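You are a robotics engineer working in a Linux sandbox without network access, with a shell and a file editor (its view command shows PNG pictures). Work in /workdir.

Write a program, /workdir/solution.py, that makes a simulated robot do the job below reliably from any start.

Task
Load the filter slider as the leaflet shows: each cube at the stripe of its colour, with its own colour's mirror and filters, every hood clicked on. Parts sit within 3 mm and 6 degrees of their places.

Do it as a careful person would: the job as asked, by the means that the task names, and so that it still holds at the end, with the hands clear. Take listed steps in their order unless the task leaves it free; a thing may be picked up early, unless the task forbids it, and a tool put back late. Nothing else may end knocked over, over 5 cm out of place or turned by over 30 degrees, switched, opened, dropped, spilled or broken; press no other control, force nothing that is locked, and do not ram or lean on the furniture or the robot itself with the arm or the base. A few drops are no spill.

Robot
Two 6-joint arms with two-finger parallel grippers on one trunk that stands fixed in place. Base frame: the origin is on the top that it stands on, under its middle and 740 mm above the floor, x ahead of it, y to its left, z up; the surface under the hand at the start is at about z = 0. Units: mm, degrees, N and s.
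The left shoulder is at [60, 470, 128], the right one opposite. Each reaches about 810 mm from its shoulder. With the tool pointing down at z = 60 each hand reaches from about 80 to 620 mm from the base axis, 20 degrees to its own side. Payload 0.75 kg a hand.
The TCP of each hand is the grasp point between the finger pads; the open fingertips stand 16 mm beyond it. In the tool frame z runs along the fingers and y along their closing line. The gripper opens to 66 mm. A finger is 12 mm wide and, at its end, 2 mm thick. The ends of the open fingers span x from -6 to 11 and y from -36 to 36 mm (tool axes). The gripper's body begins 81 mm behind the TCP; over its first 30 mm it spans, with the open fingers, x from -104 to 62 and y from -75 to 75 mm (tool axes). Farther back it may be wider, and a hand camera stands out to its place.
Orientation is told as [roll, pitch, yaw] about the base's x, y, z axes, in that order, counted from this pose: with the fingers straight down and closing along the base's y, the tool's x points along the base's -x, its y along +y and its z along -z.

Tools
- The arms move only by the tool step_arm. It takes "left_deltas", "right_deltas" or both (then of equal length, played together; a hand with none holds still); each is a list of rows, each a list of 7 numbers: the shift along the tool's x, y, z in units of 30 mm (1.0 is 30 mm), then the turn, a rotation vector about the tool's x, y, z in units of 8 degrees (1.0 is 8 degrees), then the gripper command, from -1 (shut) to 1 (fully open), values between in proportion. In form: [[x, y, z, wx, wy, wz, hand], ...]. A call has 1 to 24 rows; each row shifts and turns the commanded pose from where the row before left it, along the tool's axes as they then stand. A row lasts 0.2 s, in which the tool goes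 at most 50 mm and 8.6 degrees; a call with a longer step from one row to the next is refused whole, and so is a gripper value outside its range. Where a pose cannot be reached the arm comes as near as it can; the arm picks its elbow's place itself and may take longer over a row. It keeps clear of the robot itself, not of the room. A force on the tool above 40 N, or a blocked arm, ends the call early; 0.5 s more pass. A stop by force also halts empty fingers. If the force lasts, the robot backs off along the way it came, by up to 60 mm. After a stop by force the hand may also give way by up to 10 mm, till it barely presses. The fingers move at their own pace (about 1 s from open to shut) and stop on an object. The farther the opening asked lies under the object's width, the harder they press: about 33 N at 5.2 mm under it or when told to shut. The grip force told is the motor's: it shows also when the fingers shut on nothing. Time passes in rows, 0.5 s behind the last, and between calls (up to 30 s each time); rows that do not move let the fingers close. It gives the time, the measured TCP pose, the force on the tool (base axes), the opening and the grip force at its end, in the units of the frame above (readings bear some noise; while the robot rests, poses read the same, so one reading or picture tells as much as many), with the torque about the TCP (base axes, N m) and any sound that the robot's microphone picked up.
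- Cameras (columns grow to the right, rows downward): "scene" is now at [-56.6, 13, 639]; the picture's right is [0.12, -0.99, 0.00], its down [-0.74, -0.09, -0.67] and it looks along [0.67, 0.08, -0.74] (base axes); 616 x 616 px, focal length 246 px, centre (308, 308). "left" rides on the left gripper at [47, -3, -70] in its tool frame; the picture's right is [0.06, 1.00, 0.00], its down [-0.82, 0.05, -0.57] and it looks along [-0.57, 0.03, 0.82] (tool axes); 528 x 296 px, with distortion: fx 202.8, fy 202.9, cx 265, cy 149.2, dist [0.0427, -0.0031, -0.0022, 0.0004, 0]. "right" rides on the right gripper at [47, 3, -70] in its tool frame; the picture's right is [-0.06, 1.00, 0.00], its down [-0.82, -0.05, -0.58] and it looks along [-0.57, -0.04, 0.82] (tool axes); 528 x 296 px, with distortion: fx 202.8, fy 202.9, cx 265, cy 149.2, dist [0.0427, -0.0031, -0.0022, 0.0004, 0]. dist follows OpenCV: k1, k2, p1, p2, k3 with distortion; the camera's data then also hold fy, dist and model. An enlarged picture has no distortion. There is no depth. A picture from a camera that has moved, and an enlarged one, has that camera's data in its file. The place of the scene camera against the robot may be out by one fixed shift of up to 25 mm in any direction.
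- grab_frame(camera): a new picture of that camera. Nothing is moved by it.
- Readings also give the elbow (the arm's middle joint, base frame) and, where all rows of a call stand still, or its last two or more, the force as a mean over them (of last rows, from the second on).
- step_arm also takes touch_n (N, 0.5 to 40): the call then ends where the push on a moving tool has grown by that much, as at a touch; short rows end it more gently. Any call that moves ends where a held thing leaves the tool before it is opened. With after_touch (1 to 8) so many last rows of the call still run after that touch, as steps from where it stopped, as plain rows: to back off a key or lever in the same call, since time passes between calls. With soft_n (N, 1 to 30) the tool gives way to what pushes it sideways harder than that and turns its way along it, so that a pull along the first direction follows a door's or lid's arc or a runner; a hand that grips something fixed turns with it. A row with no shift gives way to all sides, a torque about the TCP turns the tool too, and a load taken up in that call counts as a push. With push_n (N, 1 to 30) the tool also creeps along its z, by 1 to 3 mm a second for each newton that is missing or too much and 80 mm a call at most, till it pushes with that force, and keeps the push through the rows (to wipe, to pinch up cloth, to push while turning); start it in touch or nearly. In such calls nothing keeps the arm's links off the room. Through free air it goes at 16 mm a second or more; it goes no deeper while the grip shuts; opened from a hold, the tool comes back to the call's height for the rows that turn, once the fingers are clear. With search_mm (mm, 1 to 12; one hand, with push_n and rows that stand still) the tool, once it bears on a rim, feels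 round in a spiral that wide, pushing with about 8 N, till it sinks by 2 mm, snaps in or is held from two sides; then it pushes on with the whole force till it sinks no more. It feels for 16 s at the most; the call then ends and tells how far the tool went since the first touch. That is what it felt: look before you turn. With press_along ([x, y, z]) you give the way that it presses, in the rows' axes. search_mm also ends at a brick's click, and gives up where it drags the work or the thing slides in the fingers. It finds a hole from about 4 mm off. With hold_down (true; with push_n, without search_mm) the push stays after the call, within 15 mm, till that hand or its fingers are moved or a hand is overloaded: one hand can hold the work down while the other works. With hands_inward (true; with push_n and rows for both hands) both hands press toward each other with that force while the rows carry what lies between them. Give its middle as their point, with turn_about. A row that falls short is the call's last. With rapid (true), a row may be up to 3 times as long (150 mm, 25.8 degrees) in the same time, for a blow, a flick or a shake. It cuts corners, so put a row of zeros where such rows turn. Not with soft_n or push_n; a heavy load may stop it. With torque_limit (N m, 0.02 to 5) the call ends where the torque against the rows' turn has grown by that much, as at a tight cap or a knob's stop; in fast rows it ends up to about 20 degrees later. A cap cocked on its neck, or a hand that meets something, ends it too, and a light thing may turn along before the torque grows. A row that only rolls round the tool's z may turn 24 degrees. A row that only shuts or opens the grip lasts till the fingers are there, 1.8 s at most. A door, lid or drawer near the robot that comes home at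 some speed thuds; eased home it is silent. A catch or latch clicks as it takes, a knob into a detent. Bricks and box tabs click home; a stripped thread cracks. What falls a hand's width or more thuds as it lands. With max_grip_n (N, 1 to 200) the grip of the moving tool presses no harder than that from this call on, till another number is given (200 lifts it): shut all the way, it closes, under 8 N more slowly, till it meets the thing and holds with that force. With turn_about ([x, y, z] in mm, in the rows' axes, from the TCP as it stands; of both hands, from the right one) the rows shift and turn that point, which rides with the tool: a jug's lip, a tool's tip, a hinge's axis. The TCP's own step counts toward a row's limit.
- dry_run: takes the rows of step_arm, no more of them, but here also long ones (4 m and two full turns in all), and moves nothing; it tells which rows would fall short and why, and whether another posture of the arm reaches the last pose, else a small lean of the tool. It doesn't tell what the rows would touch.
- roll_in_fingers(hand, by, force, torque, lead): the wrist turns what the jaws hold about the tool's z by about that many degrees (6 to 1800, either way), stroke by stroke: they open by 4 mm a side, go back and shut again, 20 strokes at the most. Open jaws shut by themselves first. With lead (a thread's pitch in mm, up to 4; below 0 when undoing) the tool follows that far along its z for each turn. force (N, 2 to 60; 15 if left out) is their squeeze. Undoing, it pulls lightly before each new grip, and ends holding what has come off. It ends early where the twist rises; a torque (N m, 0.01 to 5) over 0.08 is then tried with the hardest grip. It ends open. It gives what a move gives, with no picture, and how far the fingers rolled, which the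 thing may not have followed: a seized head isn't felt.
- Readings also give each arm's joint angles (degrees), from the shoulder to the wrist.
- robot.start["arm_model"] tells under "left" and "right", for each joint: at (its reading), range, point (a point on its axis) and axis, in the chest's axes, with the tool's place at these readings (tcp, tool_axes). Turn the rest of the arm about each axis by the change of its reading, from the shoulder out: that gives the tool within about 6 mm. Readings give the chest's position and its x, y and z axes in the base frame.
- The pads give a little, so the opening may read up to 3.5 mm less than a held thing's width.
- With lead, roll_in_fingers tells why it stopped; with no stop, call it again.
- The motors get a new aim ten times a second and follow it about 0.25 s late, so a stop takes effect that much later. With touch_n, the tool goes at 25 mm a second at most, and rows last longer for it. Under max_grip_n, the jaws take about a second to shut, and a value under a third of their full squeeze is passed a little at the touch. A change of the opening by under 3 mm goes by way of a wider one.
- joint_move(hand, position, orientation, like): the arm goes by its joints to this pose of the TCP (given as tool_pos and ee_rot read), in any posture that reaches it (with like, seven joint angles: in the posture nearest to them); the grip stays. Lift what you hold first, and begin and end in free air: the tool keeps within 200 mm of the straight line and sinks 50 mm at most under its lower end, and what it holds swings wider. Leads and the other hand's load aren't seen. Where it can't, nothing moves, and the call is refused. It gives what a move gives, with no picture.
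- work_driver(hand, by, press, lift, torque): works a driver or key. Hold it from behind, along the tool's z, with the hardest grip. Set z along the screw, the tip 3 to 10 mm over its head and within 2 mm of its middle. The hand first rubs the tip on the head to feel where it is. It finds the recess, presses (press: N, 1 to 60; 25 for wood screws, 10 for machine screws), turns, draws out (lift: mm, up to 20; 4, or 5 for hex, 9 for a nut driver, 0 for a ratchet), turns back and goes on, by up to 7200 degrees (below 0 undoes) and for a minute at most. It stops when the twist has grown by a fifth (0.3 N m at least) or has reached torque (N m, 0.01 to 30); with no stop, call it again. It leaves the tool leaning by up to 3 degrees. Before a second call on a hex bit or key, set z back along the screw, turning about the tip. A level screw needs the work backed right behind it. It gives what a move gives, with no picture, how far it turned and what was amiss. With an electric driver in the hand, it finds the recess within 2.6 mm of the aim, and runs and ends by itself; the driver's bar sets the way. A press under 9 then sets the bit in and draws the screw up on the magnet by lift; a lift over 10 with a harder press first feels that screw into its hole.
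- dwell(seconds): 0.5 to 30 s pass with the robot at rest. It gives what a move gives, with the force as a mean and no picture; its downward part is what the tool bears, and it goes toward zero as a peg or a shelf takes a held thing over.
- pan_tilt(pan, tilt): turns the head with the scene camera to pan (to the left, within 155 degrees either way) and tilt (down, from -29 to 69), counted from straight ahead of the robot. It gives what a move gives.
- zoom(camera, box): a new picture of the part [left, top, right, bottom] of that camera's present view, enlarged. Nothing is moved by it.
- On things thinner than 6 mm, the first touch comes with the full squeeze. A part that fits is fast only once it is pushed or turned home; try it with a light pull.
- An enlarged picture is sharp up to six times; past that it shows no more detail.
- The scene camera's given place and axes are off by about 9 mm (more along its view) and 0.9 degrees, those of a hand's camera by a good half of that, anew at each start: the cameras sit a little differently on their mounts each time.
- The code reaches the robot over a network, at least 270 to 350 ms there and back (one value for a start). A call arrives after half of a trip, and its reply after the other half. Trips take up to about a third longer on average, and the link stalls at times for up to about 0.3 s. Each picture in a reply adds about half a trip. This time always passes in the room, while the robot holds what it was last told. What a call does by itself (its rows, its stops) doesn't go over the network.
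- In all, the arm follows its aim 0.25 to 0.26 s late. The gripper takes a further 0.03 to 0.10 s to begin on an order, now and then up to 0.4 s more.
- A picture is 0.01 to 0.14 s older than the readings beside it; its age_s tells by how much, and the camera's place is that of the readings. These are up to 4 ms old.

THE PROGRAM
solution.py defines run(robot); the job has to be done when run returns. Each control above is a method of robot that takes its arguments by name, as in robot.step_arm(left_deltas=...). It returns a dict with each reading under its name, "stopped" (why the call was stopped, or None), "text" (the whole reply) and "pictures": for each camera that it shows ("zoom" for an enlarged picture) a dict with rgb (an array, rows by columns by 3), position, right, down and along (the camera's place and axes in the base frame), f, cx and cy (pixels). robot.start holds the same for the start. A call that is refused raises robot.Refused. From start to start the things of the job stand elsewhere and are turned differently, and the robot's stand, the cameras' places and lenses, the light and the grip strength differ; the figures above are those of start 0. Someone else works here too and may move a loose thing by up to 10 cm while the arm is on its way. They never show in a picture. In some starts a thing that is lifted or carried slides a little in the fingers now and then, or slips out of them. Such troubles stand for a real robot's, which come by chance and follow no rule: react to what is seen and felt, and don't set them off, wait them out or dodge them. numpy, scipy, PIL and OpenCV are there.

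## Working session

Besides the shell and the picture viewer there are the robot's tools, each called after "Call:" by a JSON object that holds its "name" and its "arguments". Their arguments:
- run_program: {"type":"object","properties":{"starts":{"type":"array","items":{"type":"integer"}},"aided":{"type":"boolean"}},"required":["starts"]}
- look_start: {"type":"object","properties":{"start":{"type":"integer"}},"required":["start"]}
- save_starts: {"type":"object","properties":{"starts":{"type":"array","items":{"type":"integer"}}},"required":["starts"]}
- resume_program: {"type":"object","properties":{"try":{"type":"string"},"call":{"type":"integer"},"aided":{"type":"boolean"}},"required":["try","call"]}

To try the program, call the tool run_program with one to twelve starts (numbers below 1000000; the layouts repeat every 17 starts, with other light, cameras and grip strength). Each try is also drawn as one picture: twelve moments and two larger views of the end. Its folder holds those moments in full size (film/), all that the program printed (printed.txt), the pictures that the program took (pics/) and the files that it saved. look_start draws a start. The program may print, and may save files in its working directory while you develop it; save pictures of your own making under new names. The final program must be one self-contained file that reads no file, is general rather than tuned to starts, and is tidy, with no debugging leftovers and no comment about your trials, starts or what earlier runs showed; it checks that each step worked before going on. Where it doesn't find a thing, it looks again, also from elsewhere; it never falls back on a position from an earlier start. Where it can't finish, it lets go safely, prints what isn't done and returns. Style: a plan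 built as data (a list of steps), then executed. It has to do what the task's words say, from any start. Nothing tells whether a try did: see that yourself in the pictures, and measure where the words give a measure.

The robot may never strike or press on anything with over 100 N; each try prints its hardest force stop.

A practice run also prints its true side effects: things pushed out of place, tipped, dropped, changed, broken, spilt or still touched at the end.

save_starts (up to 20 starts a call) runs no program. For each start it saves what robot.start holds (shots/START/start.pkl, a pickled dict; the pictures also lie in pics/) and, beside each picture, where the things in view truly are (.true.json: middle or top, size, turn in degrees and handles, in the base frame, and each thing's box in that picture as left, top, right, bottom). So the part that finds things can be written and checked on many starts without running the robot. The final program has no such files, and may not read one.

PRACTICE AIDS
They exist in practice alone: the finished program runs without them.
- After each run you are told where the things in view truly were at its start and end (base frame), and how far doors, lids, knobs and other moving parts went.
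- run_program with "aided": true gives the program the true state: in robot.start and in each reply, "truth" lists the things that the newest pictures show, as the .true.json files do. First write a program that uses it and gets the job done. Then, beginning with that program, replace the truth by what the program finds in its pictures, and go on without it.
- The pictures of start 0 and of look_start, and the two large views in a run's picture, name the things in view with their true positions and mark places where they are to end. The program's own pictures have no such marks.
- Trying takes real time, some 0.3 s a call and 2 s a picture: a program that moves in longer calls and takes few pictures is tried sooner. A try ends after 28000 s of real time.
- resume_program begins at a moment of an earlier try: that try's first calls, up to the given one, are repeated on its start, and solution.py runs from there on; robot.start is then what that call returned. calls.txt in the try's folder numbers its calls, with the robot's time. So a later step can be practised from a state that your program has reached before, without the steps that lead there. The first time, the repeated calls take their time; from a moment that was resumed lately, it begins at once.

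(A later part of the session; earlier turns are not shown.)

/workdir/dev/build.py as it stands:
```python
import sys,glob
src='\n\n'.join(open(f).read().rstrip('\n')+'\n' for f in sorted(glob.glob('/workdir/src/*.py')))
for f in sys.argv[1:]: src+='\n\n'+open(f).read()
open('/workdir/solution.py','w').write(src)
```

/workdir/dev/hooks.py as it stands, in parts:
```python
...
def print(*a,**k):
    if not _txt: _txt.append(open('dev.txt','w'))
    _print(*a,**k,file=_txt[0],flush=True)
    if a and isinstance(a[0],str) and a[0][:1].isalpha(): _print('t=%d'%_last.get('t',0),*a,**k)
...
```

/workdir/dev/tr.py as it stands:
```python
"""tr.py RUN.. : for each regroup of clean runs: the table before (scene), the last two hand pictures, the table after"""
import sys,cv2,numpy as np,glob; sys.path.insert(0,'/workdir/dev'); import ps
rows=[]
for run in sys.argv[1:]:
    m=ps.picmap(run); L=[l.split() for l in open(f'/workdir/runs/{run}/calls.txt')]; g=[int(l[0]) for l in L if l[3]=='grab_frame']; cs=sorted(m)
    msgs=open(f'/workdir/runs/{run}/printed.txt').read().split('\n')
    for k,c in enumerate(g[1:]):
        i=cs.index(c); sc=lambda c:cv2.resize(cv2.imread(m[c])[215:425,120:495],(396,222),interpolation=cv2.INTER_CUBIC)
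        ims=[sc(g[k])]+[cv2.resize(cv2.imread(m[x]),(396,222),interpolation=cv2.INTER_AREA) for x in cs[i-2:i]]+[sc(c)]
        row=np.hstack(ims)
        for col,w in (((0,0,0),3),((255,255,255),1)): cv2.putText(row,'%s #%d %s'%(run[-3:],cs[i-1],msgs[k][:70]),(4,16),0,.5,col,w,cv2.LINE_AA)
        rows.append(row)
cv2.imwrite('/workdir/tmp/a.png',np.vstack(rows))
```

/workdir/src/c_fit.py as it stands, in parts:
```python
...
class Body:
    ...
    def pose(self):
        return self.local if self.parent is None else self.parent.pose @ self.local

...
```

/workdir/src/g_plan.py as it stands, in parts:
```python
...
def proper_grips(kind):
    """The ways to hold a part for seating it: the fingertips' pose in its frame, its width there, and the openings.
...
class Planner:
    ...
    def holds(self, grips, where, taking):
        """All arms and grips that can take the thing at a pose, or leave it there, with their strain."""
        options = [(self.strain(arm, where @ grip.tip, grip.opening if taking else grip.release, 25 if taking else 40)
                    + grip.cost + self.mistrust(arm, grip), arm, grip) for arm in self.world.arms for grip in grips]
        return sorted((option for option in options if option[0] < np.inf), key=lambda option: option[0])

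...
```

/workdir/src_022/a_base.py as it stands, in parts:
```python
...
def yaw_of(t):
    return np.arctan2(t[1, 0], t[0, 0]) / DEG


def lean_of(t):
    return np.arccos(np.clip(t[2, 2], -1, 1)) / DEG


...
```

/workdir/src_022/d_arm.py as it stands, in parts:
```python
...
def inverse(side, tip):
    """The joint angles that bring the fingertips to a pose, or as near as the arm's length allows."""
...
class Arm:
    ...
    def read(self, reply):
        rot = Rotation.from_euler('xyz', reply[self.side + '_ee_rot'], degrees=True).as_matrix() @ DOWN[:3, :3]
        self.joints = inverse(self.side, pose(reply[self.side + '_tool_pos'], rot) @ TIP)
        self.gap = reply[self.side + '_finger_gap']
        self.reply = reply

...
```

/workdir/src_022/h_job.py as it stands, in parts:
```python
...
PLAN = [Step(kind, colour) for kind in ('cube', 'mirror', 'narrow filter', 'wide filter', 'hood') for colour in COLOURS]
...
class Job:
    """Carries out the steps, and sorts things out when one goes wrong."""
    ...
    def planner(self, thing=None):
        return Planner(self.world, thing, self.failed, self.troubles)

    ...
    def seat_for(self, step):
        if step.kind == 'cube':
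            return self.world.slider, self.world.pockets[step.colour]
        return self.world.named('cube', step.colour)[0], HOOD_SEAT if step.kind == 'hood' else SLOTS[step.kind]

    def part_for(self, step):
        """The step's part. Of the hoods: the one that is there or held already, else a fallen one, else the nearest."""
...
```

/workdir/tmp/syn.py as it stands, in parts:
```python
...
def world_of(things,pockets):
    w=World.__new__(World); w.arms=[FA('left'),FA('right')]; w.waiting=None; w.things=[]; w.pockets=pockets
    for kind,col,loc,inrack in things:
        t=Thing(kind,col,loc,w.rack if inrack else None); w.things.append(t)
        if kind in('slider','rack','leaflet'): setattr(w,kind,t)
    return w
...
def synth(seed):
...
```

```bash
cd /workdir && export OMP_NUM_THREADS=1 OPENBLAS_NUM_THREADS=1
cat > tmp/syn3.py <<'EOF'
import sys
a=sys.argv[:]; sys.argv=[0,a[1],0,0]
exec(open('/workdir/tmp/syn.py').read())
w=world_of(*synth(int(a[2])))
for t in w.things:
    if t.parent is None: print(t,t.pose[:2,3],round(yaw_of(t.pose)),end='; ')
print()
job=Job.__new__(Job); job.world=w; job.failed=[]; job.troubles=0
for step in PLAN:
    thing=job.part_for(step); host,seat=job.seat_for(step)
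    if step==(a[3],a[4]):
        p=job.planner(thing); f=lambda h,where:['%s %.1f l%d r%d w%d'%(x.side[0],c,180-lean_of(g.tip)+.5,inverse(x.side,where@g.tip)[5],g.width) for c,x,g in h[:5]]
        print(thing.pose[:3,3],f(p.holds(proper_grips(thing.kind),thing.pose,True),thing.pose))
        print((host.pose@seat)[:3,3],f(p.holds(proper_grips(thing.kind),host.pose@seat,False),host.pose@seat)); break
    thing.parent,thing.local=host,seat
EOF
python tmp/syn3.py src 1005 'wide filter' red;python tmp/syn3.py src_022 1005 'wide filter' red; sleep 420; cat tmp/syn_a.txt tmp/syn_b.txt | wc -l; grep -hE 'INF|LOOP|H|[lr]([5-9]|[1-9][0-9])\.' tmp/syn_a.txt tmp/syn_b.txt
```

```text
slider [149.8  70.1] 155; rack [346.7 272. ] -61; leaflet [579.5 264.4] -5; red cube [ 132.4 -188.9] -169; green cube [ 401.3 -173.5] 97; blue cube [ 271.5 -266.7] -148; hood [ 477.7 -364.7] 142; hood [ 458.8 -463.3] 21; hood [ 323.  -400.9] 149; 
[333.8 196.3   5. ] ['l 0.0 l0 r15 w6', 'l 0.2 l8 r13 w6', 'l 0.2 l8 r18 w6', 'l 0.6 l16 r24 w6', 'l 0.7 l0 r-73 w16']
[68.6 80.4 15. ] []
slider [149.8  70.1] 155; rack [346.7 272. ] -61; leaflet [579.5 264.4] -5; red cube [ 132.4 -188.9] -169; green cube [ 401.3 -173.5] 97; blue cube [ 271.5 -266.7] -148; hood [ 477.7 -364.7] 142; hood [ 458.8 -463.3] 21; hood [ 323.  -400.9] 149; 
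[333.8 196.3   5. ] ['l 0.0 l0 r15 w6', 'l 0.2 l8 r13 w6', 'l 0.2 l8 r18 w6', 'l 0.6 l16 r24 w6', 'l 0.7 l0 r-73 w16']
[68.6 80.4 15. ] []
80
1001 r1.6 r-65 T|r0.1 r2|r0.2 r-80|l0.5 r77|l0.5 r65|l5.1 r-111 T|l0.5 r-107|l0.6 r76|l2.7 r-37|l0.5 r-119|l0.5 r-99|l1.0 r62|r0.5 r59|r0.3 r-108|r0.4 r68
1005 r1.6 r53|r0.3 r33|r0.0 r11|l1.8 r109|l0.7 r-151|l1.1 r-70|l1.3 r-140|l1.0 r-156|l0.5 r22|l11.4 r15 HHHHHHLOOP|l1.1 r-132|l0.5 r26|r1.7 r36|r0.4 r-37|r0.1 r-20
1029 r2.4 r93 T|r0.8 r64|r1.1 r122|l0.5 r73|l0.5 r55|l2.1 r44|l0.5 r-113|l1.2 r-107|l1.8 r-128|l0.5 r43|l2.4 r65|l11.4 r60 HHHHHHLOOP|r0.4 r-78|r0.6 r142|r1.1 r57
1045 r0.0 r-47|r0.8 r68|r2.7 r-15 T|l1.4 r-17|l0.5 r58|l0.5 r58|l0.7 r-111|l0.5 r72|l0.5 r54|l1.1 r-119|l0.5 r77|l0.5 r63|r0.1 r-27|r6.0 r104|r1.7 r0 T
1074 r0.0 r76|r0.6 r54|r1.7 r99 T|l1.5 r-10|l0.5 r-112|l0.5 r68|l0.7 r-105|l0.5 r79|l0.5 r63|l1.0 r69|l0.5 r81|l0.5 r71|r5.2 r76|r0.8 r94|r1.7 r-54 T
1077 r1.6 r-80 T|r0.2 r20|r0.0 r88|l0.5 r72|l0.6 r57|l5.1 r57 T|l0.5 r-113|l0.9 r58|l4.7 r-67|l0.5 r-130|l0.5 r-103|l2.1 r-132|r1.7 r-78 T|r0.1 r78|r0.1 r81
```

```bash
cd /workdir && python dev/build.py && python tmp/lint.py; md5sum solution.py; diff solution.py tmp/final_022.py; cp solution.py tmp/final_025.py; rm -rf src_025; cp -r src src_025; pgrep -fa syn.py; df -h /workdir | tail -1
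```

```text
lines 2022 long []
once ['numpy', '__str__', 'run']
undefined set()
attr never read set()
["# Seen at a slant, a cube's sides lose their colour.", "# The robot keeps the ends of the fingers' rail especially far from the arm's own base.", '# Seen edge on, a slide in the fingers hardly shows; where the foot met the rim tells it.', '# A stop on the way down means that the thing already rests on something.']
6edc4230a74df5749f3c4b2488341a6e  solution.py
1369d1368
< RAIL_ENDS = [(0, -100, -91), (0, 100, -91)]
1457,1459d1455
<         # The robot keeps the ends of the fingers' rail especially far from the arm's own base.
<         ends = [end for end in apply(tip, RAIL_ENDS) if norm(end - SHOULDERS[arm.side]) < 150]
<         palm = min([palm, *ROBOT.shape.distances(np.reshape(ends, (-1, 3)))])
/dev/vda        252G  8.2G   73G  11% /
```

Call:
{"name": "run_program", "arguments": {"starts": [324,325,326,327,328,329,330,331,334]}}

```text
start 324: the program ran to its end; ended at 1334 s after 617 calls; force stops 0; side effects: none; picture: runs/025_start324/film.png
truly, at the start (base frame, mm): filter slider middle [240.0, 130.0, 13.0], turned 176.0 degrees; filter cube middle [258.0, -187.0, 18.0], turned -172.0 degrees; mirror middle [156.0, 299.0, 27.0], turned -70.0 degrees; narrow filter middle [222.0, 259.0, 27.0], turned -70.0 degrees; wide filter middle [201.0, 316.0, 27.0], turned -70.0 degrees; filter cube middle [219.0, -343.0, 18.0], turned -53.0 degrees; mirror middle [267.0, 276.0, 27.0], turned -70.0 degrees; narrow filter middle [135.0, 355.0, 27.0], turned -70.0 degrees; wide filter middle [225.0, 388.0, 27.0], turned -70.0 degrees; filter cube middle [169.0, -17.0, 18.0], turned 17.0 degrees; mirror middle [180.0, 372.0, 27.0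], turned -70.0 degrees; narrow filter middle [246.0, 332.0, 27.0], turned -70.0 degrees; wide filter middle [177.0, 243.0, 27.0], turned -70.0 degrees; light hood middle [259.0, -58.0, 19.0], turned -1.0 degrees; light hood middle [459.0, -108.0, 19.0], turned -102.0 degrees; light hood middle [342.0, -321.0, 19.0], turned -112.0 degrees
truly, at the end (base frame, mm): filter slider middle [240.0, 130.0, 13.0], turned 176.0 degrees; filter cube middle [331.0, 117.0, 27.0], turned 176.0 degrees; filter cube middle [253.0, 122.0, 27.0], turned 176.0 degrees; mirror middle [249.0, 126.0, 37.0], turned 131.0 degrees; wide filter middle [251.0, 103.0, 37.0], turned 176.0 degrees; filter cube middle [175.0, 128.0, 27.0], turned 176.0 degrees; narrow filter middle [194.0, 127.0, 37.0], turned -93.0 degrees; light hood middle [175.0, 128.0, 58.0], turned 176.0 degrees; light hood middle [253.0, 122.0, 58.0], turned -4.0 degrees; light hood middle [331.0, 117.0, 58.0], turned -4.0 degrees; optics holder middle [201.0, 316.0, 9.0], turned -70.0 degrees
The slider is loaded.

start 325: the program ran to its end; ended at 1344 s after 659 calls; force stops 0; side effects: none; picture: runs/025_start325/film.png
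truly, at the start (base frame, mm): filter slider middle [252.0, 0.0, 13.0], turned -178.0 degrees; filter cube middle [229.0, -263.0, 18.0], turned 156.0 degrees; mirror middle [185.0, 298.0, 27.0], turned -82.0 degrees; narrow filter middle [241.0, 246.0, 27.0], turned -82.0 degrees; wide filter middle [233.0, 305.0, 27.0], turned -82.0 degrees; filter cube middle [214.0, -427.0, 18.0], turned -68.0 degrees; mirror middle [289.0, 252.0, 27.0], turned -82.0 degrees; narrow filter middle [177.0, 358.0, 27.0], turned -82.0 degrees; wide filter middle [272.0, 371.0, 27.0], turned -82.0 degrees; filter cube middle [126.0, -153.0, 18.0], turned -125.0 degrees; mirror middle [224.0, 364.0, 27.0], turned -82.0 degrees; narrow filter middle [280.0, 312.0, 27.0], turned -82.0 degrees; wide filter middle [194.0, 239.0, 27.0], turned -82.0 degrees; light hood middle [281.0, -172.0, 19.0], turned 4.0 degrees; light hood middle [351.0, -274.0, 19.0], turned -125.0 degrees; light hood middle [495.0, -340.0, 19.0], turned -88.0 degrees
truly, at the end (base frame, mm): filter slider middle [253.0, 0.0, 13.0], turned -178.0 degrees; filter cube middle [344.0, -4.0, 27.0], turned -178.0 degrees; narrow filter middle [363.0, -3.0, 37.0], turned -87.0 degrees; wide filter middle [344.0, -22.0, 37.0], turned -178.0 degrees; filter cube middle [266.0, -6.0, 27.0], turned -178.0 degrees; mirror middle [262.0, -2.0, 37.0], turned 137.0 degrees; wide filter middle [267.0, -25.0, 37.0], turned -178.0 degrees; filter cube middle [188.0, -8.0, 27.0], turned -179.0 degrees; mirror middle [184.0, -5.0, 37.0], turned 136.0 degrees; narrow filter middle [207.0, -7.0, 37.0], turned -88.0 degrees; light hood middle [188.0, -8.0, 58.0], turned -179.0 degrees; light hood middle [266.0, -6.0, 58.0], turned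 1.0 degrees; light hood middle [344.0, -4.0, 58.0], turned 91.0 degrees; optics holder middle [232.0, 306.0, 9.0], turned -82.0 degrees
The slider is loaded.

start 326: the program ran to its end; ended at 1135 s after 561 calls; force stops 0; side effects: none; picture: runs/025_start326/film.png
truly, at the start (base frame, mm): filter slider middle [222.0, 9.0, 13.0], turned -60.0 degrees; filter cube middle [186.0, -336.0, 18.0], turned 15.0 degrees; mirror middle [280.0, 255.0, 27.0], turned -59.0 degrees; narrow filter middle [352.0, 228.0, 27.0], turned -59.0 degrees; wide filter middle [321.0, 280.0, 27.0], turned -59.0 degrees; filter cube middle [291.0, -384.0, 18.0], turned 156.0 degrees; mirror middle [393.0, 253.0, 27.0], turned -59.0 degrees; narrow filter middle [249.0, 307.0, 27.0], turned -59.0 degrees; wide filter middle [331.0, 356.0, 27.0], turned -59.0 degrees; filter cube middle [205.0, -190.0, 18.0], turned 179.0 degrees; mirror middle [290.0, 331.0, 27.0], turned -59.0 degrees; narrow filter middle [362.0, 304.0, 27.0], turned -59.0 degrees; wide filter middle [310.0, 204.0, 27.0], turned -59.0 degrees; light hood middle [415.0, -174.0, 19.0], turned -155.0 degrees; light hood middle [387.0, -318.0, 19.0], turned 124.0 degrees; light hood middle [518.0, -347.0, 19.0], turned -118.0 degrees
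truly, at the end (base frame, mm): filter slider middle [222.0, 9.0, 13.0], turned -60.0 degrees; filter cube middle [182.0, 91.0, 27.0], turned -60.0 degrees; mirror middle [180.0, 86.0, 37.0], turned -104.0 degrees; narrow filter middle [172.0, 107.0, 37.0], turned 30.0 degrees; wide filter middle [198.0, 100.0, 37.0], turned -60.0 degrees; filter cube middle [221.0, 24.0, 27.0], turned -60.0 degrees; mirror middle [220.0, 19.0, 37.0], turned -104.0 degrees; wide filter middle [237.0, 33.0, 37.0], turned -60.0 degrees; filter cube middle [260.0, -43.0, 27.0], turned -60.0 degrees; mirror middle [259.0, -48.0, 37.0], turned -104.0 degrees; narrow filter middle [250.0, -27.0, 37.0], turned 30.0 degrees; wide filter middle [276.0, -34.0, 37.0], turned -60.0 degrees; light hood middle [260.0, -43.0, 58.0], turned 121.0 degrees; light hood middle [221.0, 24.0, 58.0], turned 30.0 degrees; light hood middle [182.0, 91.0, 58.0], turned 120.0 degrees; optics holder middle [321.0, 280.0, 9.0], turned -59.0 degrees
green cube: the green cube does not show where it was expected
The slider is loaded.

start 327: the program ran to its end; ended at 1343 s after 646 calls; force stops 0; side effects: none; picture: runs/025_start327/film.png
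truly, at the start (base frame, mm): filter slider middle [149.0, 115.0, 13.0], turned 99.0 degrees; filter cube middle [167.0, -105.0, 18.0], turned -35.0 degrees; mirror middle [292.0, 312.0, 27.0], turned -100.0 degrees; narrow filter middle [329.0, 244.0, 27.0], turned -100.0 degrees; wide filter middle [339.0, 303.0, 27.0], turned -100.0 degrees; filter cube middle [144.0, -308.0, 18.0], turned 25.0 degrees; mirror middle [376.0, 236.0, 27.0], turned -100.0 degrees; narrow filter middle [303.0, 371.0, 27.0], turned -100.0 degrees; wide filter middle [398.0, 354.0, 27.0], turned -100.0 degrees; filter cube middle [263.0, -127.0, 18.0], turned -159.0 degrees; mirror middle [350.0, 362.0, 27.0], turned -100.0 degrees; narrow filter middle [387.0, 295.0, 27.0], turned -100.0 degrees; wide filter middle [281.0, 253.0, 27.0], turned -100.0 degrees; light hood middle [338.0, 6.0, 19.0], turned 55.0 degrees; light hood middle [368.0, -120.0, 19.0], turned -72.0 degrees; light hood middle [410.0, -203.0, 19.0], turned -4.0 degrees
truly, at the end (base frame, mm): filter slider middle [149.0, 115.0, 13.0], turned 99.0 degrees; filter cube middle [157.0, 24.0, 27.0], turned 99.0 degrees; mirror middle [160.0, 28.0, 37.0], turned 54.0 degrees; narrow filter middle [160.0, 5.0, 37.0], turned -171.0 degrees; wide filter middle [138.0, 22.0, 37.0], turned 99.0 degrees; filter cube middle [145.0, 102.0, 27.0], turned 99.0 degrees; mirror middle [147.0, 106.0, 37.0], turned 55.0 degrees; narrow filter middle [148.0, 83.0, 37.0], turned -170.0 degrees; wide filter middle [126.0, 99.0, 37.0], turned 99.0 degrees; filter cube middle [132.0, 179.0, 27.0], turned 99.0 degrees; mirror middle [135.0, 183.0, 37.0], turned 54.0 degrees; narrow filter middle [135.0, 160.0, 37.0], turned -170.0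 degrees; wide filter middle [114.0, 176.0, 37.0], turned 99.0 degrees; light hood middle [132.0, 179.0, 58.0], turned 99.0 degrees; light hood middle [145.0, 102.0, 58.0], turned 9.0 degrees; light hood middle [157.0, 24.0, 58.0], turned 9.0 degrees
green hood: the hood does not show where it was expected
The slider is loaded.

start 328: the program ran to its end; ended at 1323 s after 653 calls; force stops 0; side effects: none; picture: runs/025_start328/film.png
truly, at the start (base frame, mm): filter slider middle [354.0, 107.0, 13.0], turned -89.0 degrees; filter cube middle [309.0, -226.0, 18.0], turned 7.0 degrees; mirror middle [289.0, 386.0, 27.0], turned -97.0 degrees; narrow filter middle [330.0, 320.0, 27.0], turned -97.0 degrees; wide filter middle [337.0, 380.0, 27.0], turned -97.0 degrees; filter cube middle [297.0, -349.0, 18.0], turned 49.0 degrees; mirror middle [378.0, 315.0, 27.0], turned -97.0 degrees; narrow filter middle [296.0, 445.0, 27.0], turned -97.0 degrees; wide filter middle [392.0, 434.0, 27.0], turned -97.0 degrees; filter cube middle [324.0, -112.0, 18.0], turned 163.0 degrees; mirror middle [344.0, 440.0, 27.0], turned -97.0 degrees; narrow filter middle [385.0, 374.0, 27.0], turned -97.0 degrees; wide filter middle [282.0, 326.0, 27.0], turned -97.0 degrees; light hood middle [506.0, -110.0, 19.0], turned -23.0 degrees; light hood middle [594.0, -197.0, 19.0], turned -82.0 degrees; light hood middle [543.0, -358.0, 19.0], turned 82.0 degrees
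truly, at the end (base frame, mm): filter slider middle [354.0, 107.0, 13.0], turned -89.0 degrees; filter cube middle [360.0, 198.0, 27.0], turned -89.0 degrees; filter cube middle [361.0, 120.0, 27.0], turned -89.0 degrees; wide filter middle [380.0, 120.0, 37.0], turned -89.0 degrees; filter cube middle [361.0, 42.0, 27.0], turned -89.0 degrees; light hood middle [361.0, 42.0, 58.0], turned -179.0 degrees; light hood middle [361.0, 120.0, 58.0], turned -179.0 degrees; light hood middle [360.0, 198.0, 58.0], turned 0.0 degrees; optics holder middle [336.0, 380.0, 9.0], turned -97.0 degrees
blue hood: the hood does not show where it was expected
The slider is loaded.

start 329: the program ran to its end; ended at 1222 s after 610 calls; force stops 0; side effects: none; picture: runs/025_start329/film.png
truly, at the start (base frame, mm): filter slider middle [190.0, 166.0, 13.0], turned -91.0 degrees; filter cube middle [253.0, -207.0, 18.0], turned -16.0 degrees; mirror middle [206.0, 425.0, 27.0], turned -93.0 degrees; narrow filter middle [251.0, 363.0, 27.0], turned -93.0 degrees; wide filter middle [254.0, 423.0, 27.0], turned -93.0 degrees; filter cube middle [389.0, -288.0, 18.0], turned -176.0 degrees; mirror middle [299.0, 361.0, 27.0], turned -93.0 degrees; narrow filter middle [209.0, 485.0, 27.0], turned -93.0 degrees; wide filter middle [305.0, 481.0, 27.0], turned -93.0 degrees; filter cube middle [201.0, -42.0, 18.0], turned 157.0 degrees; mirror middle [257.0, 483.0, 27.0], turned -93.0 degrees; narrow filter middle [302.0, 421.0, 27.0], turned -93.0 degrees; wide filter middle [203.0, 365.0, 27.0], turned -93.0 degrees; light hood middle [338.0, -81.0, 19.0], turned 77.0 degrees; light hood middle [432.0, -54.0, 19.0], turned -25.0 degrees; light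 hood middle [356.0, -173.0, 19.0], turned 48.0 degrees
truly, at the end (base frame, mm): filter slider middle [190.0, 165.0, 13.0], turned -91.0 degrees; filter cube middle [198.0, 256.0, 27.0], turned -91.0 degrees; mirror middle [194.0, 252.0, 37.0], turned -136.0 degrees; narrow filter middle [198.0, 274.0, 37.0], turned -2.0 degrees; wide filter middle [217.0, 255.0, 37.0], turned -93.0 degrees; filter cube middle [196.0, 178.0, 27.0], turned -91.0 degrees; mirror middle [192.0, 174.0, 37.0], turned -136.0 degrees; narrow filter middle [196.0, 197.0, 37.0], turned -2.0 degrees; wide filter middle [215.0, 177.0, 37.0], turned -92.0 degrees; filter cube middle [195.0, 101.0, 27.0], turned -91.0 degrees; mirror middle [191.0, 97.0, 37.0], turned -136.0 degrees; narrow filter middle [195.0, 120.0, 37.0], turned -2.0 degrees; wide filter middle [213.0, 100.0, 37.0], turned -91.0 degrees; light hood middle [195.0, 101.0, 58.0], turned -1.0 degrees; light hood middle [196.0, 178.0, 58.0], turned 179.0 degrees; light hood middle [198.0, 256.0, 58.0], turned -91.0 degrees
The slider is loaded.

start 330: the program ran to its end; ended at 1313 s after 616 calls; force stops 0; side effects: none; picture: runs/025_start330/film.png
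truly, at the start (base frame, mm): filter slider middle [209.0, 116.0, 13.0], turned -94.0 degrees; filter cube middle [109.0, -152.0, 18.0], turned -64.0 degrees; mirror middle [244.0, 408.0, 27.0], turned -78.0 degrees; narrow filter middle [304.0, 360.0, 27.0], turned -78.0 degrees; wide filter middle [291.0, 418.0, 27.0], turned -78.0 degrees; filter cube middle [98.0, -311.0, 18.0], turned -120.0 degrees; mirror middle [351.0, 370.0, 27.0], turned -78.0 degrees; narrow filter middle [232.0, 467.0, 27.0], turned -78.0 degrees; wide filter middle [326.0, 487.0, 27.0], turned -78.0 degrees; filter cube middle [315.0, 46.0, 18.0], turned 154.0 degrees; mirror middle [279.0, 477.0, 27.0], turned -78.0 degrees; narrow filter middle [338.0, 428.0, 27.0], turned -78.0 degrees; wide filter middle [257.0, 349.0, 27.0], turned -78.0 degrees; light hood middle [342.0, -39.0, 19.0], turned -98.0 degrees; light hood middle [458.0, -122.0, 19.0], turned 10.0 degrees; light hood middle [331.0, -205.0, 19.0], turned -176.0 degrees
truly, at the end (base frame, mm): filter slider middle [209.0, 116.0, 13.0], turned -94.0 degrees; filter cube middle [221.0, 206.0, 27.0], turned -94.0 degrees; narrow filter middle [221.0, 226.0, 37.0], turned -4.0 degrees; wide filter middle [239.0, 205.0, 37.0], turned -94.0 degrees; filter cube middle [215.0, 129.0, 27.0], turned -94.0 degrees; mirror middle [212.0, 126.0, 37.0], turned -139.0 degrees; wide filter middle [234.0, 128.0, 37.0], turned -94.0 degrees; filter cube middle [210.0, 51.0, 27.0], turned -94.0 degrees; mirror middle [206.0, 48.0, 37.0], turned -139.0 degrees; narrow filter middle [212.0, 70.0, 37.0], turned -5.0 degrees; wide filter middle [229.0, 50.0, 37.0], turned -93.0 degrees; light hood middle [210.0, 51.0, 58.0], turned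 86.0 degrees; light hood middle [215.0, 129.0, 58.0], turned -93.0 degrees; light hood middle [221.0, 206.0, 58.0], turned 87.0 degrees; optics holder middle [291.0, 418.0, 9.0], turned -78.0 degrees
The slider is loaded.

start 331: the program ran to its end; ended at 1013 s after 499 calls; force stops 0; side effects: none; picture: runs/025_start331/film.png
truly, at the start (base frame, mm): filter slider middle [288.0, -10.0, 13.0], turned 18.0 degrees; filter cube middle [236.0, -344.0, 18.0], turned 150.0 degrees; mirror middle [395.0, 265.0, 27.0], turned -114.0 degrees; narrow filter middle [414.0, 191.0, 27.0], turned -114.0 degrees; wide filter middle [438.0, 246.0, 27.0], turned -114.0 degrees; filter cube middle [257.0, -488.0, 18.0], turned 103.0 degrees; mirror middle [458.0, 171.0, 27.0], turned -114.0 degrees; narrow filter middle [419.0, 320.0, 27.0], turned -114.0 degrees; wide filter middle [507.0, 281.0, 27.0], turned -114.0 degrees; filter cube middle [177.0, -204.0, 18.0], turned 53.0 degrees; mirror middle [463.0, 300.0, 27.0], turned -114.0 degrees; narrow filter middle [482.0, 226.0, 27.0], turned -114.0 degrees; wide filter middle [370.0, 210.0, 27.0], turned -114.0 degrees; light hood middle [533.0, -93.0, 19.0], turned 94.0 degrees; light hood middle [467.0, -289.0, 19.0], turned -90.0 degrees; light hood middle [451.0, -406.0, 19.0], turned -45.0 degrees
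truly, at the end (base frame, mm): filter slider middle [288.0, -10.0, 13.0], turned 18.0 degrees; filter cube middle [199.0, -32.0, 27.0], turned 18.0 degrees; mirror middle [204.0, -34.0, 37.0], turned -27.0 degrees; narrow filter middle [182.0, -37.0, 37.0], turned 108.0 degrees; wide filter middle [194.0, -13.0, 37.0], turned 17.0 degrees; filter cube middle [274.0, -8.0, 27.0], turned 18.0 degrees; mirror middle [278.0, -11.0, 37.0], turned -27.0 degrees; narrow filter middle [256.0, -14.0, 37.0], turned 108.0 degrees; filter cube middle [348.0, 15.0, 27.0], turned 18.0 degrees; narrow filter middle [331.0, 10.0, 37.0], turned 108.0 degrees; wide filter middle [343.0, 33.0, 37.0], turned 18.0 degrees; light hood middle [348.0, 15.0, 58.0], turned 108.0 degrees; light hood middle [274.0, -8.0, 58.0], turned -73.0 degrees; light hood middle [199.0, -32.0, 58.0], turned -72.0 degrees; optics holder middle [438.0, 246.0, 9.0], turned -114.0 degrees
The slider is loaded.

start 334: the program ran to its end; ended at 1239 s after 587 calls; force stops 0; side effects: none; picture: runs/025_start334/film.png
truly, at the start (base frame, mm): filter slider middle [181.0, 6.0, 13.0], turned -96.0 degrees; filter cube middle [88.0, -318.0, 18.0], turned -15.0 degrees; mirror middle [149.0, 313.0, 27.0], turned -114.0 degrees; narrow filter middle [168.0, 238.0, 27.0], turned -114.0 degrees; wide filter middle [192.0, 293.0, 27.0], turned -114.0 degrees; filter cube middle [290.0, -403.0, 18.0], turned -64.0 degrees; mirror middle [211.0, 219.0, 27.0], turned -114.0 degrees; narrow filter middle [173.0, 367.0, 27.0], turned -114.0 degrees; wide filter middle [261.0, 328.0, 27.0], turned -114.0 degrees; filter cube middle [199.0, -238.0, 18.0], turned -148.0 degrees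; mirror middle [217.0, 348.0, 27.0], turned -114.0 degrees; narrow filter middle [236.0, 273.0, 27.0], turned -114.0 degrees; wide filter middle [124.0, 258.0, 27.0], turned -114.0 degrees; light hood middle [302.0, -94.0, 19.0], turned -113.0 degrees; light hood middle [349.0, -226.0, 19.0], turned -152.0 degrees; light hood middle [477.0, -295.0, 19.0], turned 36.0 degrees
truly, at the end (base frame, mm): filter slider middle [181.0, 6.0, 13.0], turned -96.0 degrees; filter cube middle [196.0, 95.0, 27.0], turned -96.0 degrees; filter cube middle [188.0, 18.0, 27.0], turned -96.0 degrees; filter cube middle [180.0, -59.0, 27.0], turned -96.0 degrees; light hood middle [180.0, -59.0, 58.0], turned 84.0 degrees; light hood middle [188.0, 18.0, 58.0], turned 84.0 degrees; light hood middle [196.0, 95.0, 58.0], turned -96.0 degrees; optics holder middle [192.0, 293.0, 9.0], turned -114.0 degrees
The slider is loaded.
```

```bash
cd /workdir && cat dev/fin.py; python dev/tr.py 025_start326 025_start327 025_start328 && cp tmp/a.png tmp/b.png; python dev/fin.py 025 324:240,130,176 325:253,0,-178 326:222,9,-60 327:149,115,99 328:354,107,-89 329:190,165,-91 330:209,116,-94 331:288,-10,18 334:181,6,-96
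```

```text
"""fin.py RUNNO start:x,y,yaw ... : the inspection pictures of the three wide filters and three hoods of clean runs"""
import sys,cv2,json,glob,os,numpy as np
rows=[]
for a in sys.argv[2:]:
    s,p=a.split(':'); x,y,yaw=map(float,p.split(',')); run=f'/workdir/runs/{sys.argv[1]}_start{s}'
    fs=sorted((f for f in glob.glob(run+'/pics/*.png') if not os.path.basename(f).startswith('000_')),key=lambda f:int(os.path.basename(f).split('_')[0]))
    on=[]
    for f in fs:
        d=json.load(open(f[:-4]+'.json')); im=cv2.imread(f); h,w=im.shape[:2]
        if w==h: on.append(None); continue
        P=np.array(d['position']); r=np.array(d['along'])+np.array(d['right'])*(w/2-d['cx'])/d['f']+np.array(d['down'])*(h/2-d['cy'])/d['f']
        q=(P+r*(40-P[2])/r[2])[:2]-(x,y); c,sn=np.cos(np.radians(yaw)),np.sin(np.radians(yaw))
        on.append(abs(c*q[0]+sn*q[1]+13)<135 and abs(-sn*q[0]+c*q[1]-6)<55 and P[2]<230)
    seq=[(f,o) for f,o in zip(fs,on) if o is not None]
    last=[f for k,(f,o) in enumerate(seq) if o and (k+1==len(seq) or not seq[k+1][1])]
    ims=[cv2.resize(cv2.imread(f),(264,148),interpolation=cv2.INTER_AREA) for f in last[-6:]]
    for c,w in (((0,0,0),3),((255,255,255),1)): cv2.putText(ims[0],'%s (%d)'%(s,len(last)),(4,16),0,.5,c,w,cv2.LINE_AA)
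    rows.append(np.hstack(ims))
cv2.imwrite('/workdir/tmp/a.png',np.vstack(rows))
```

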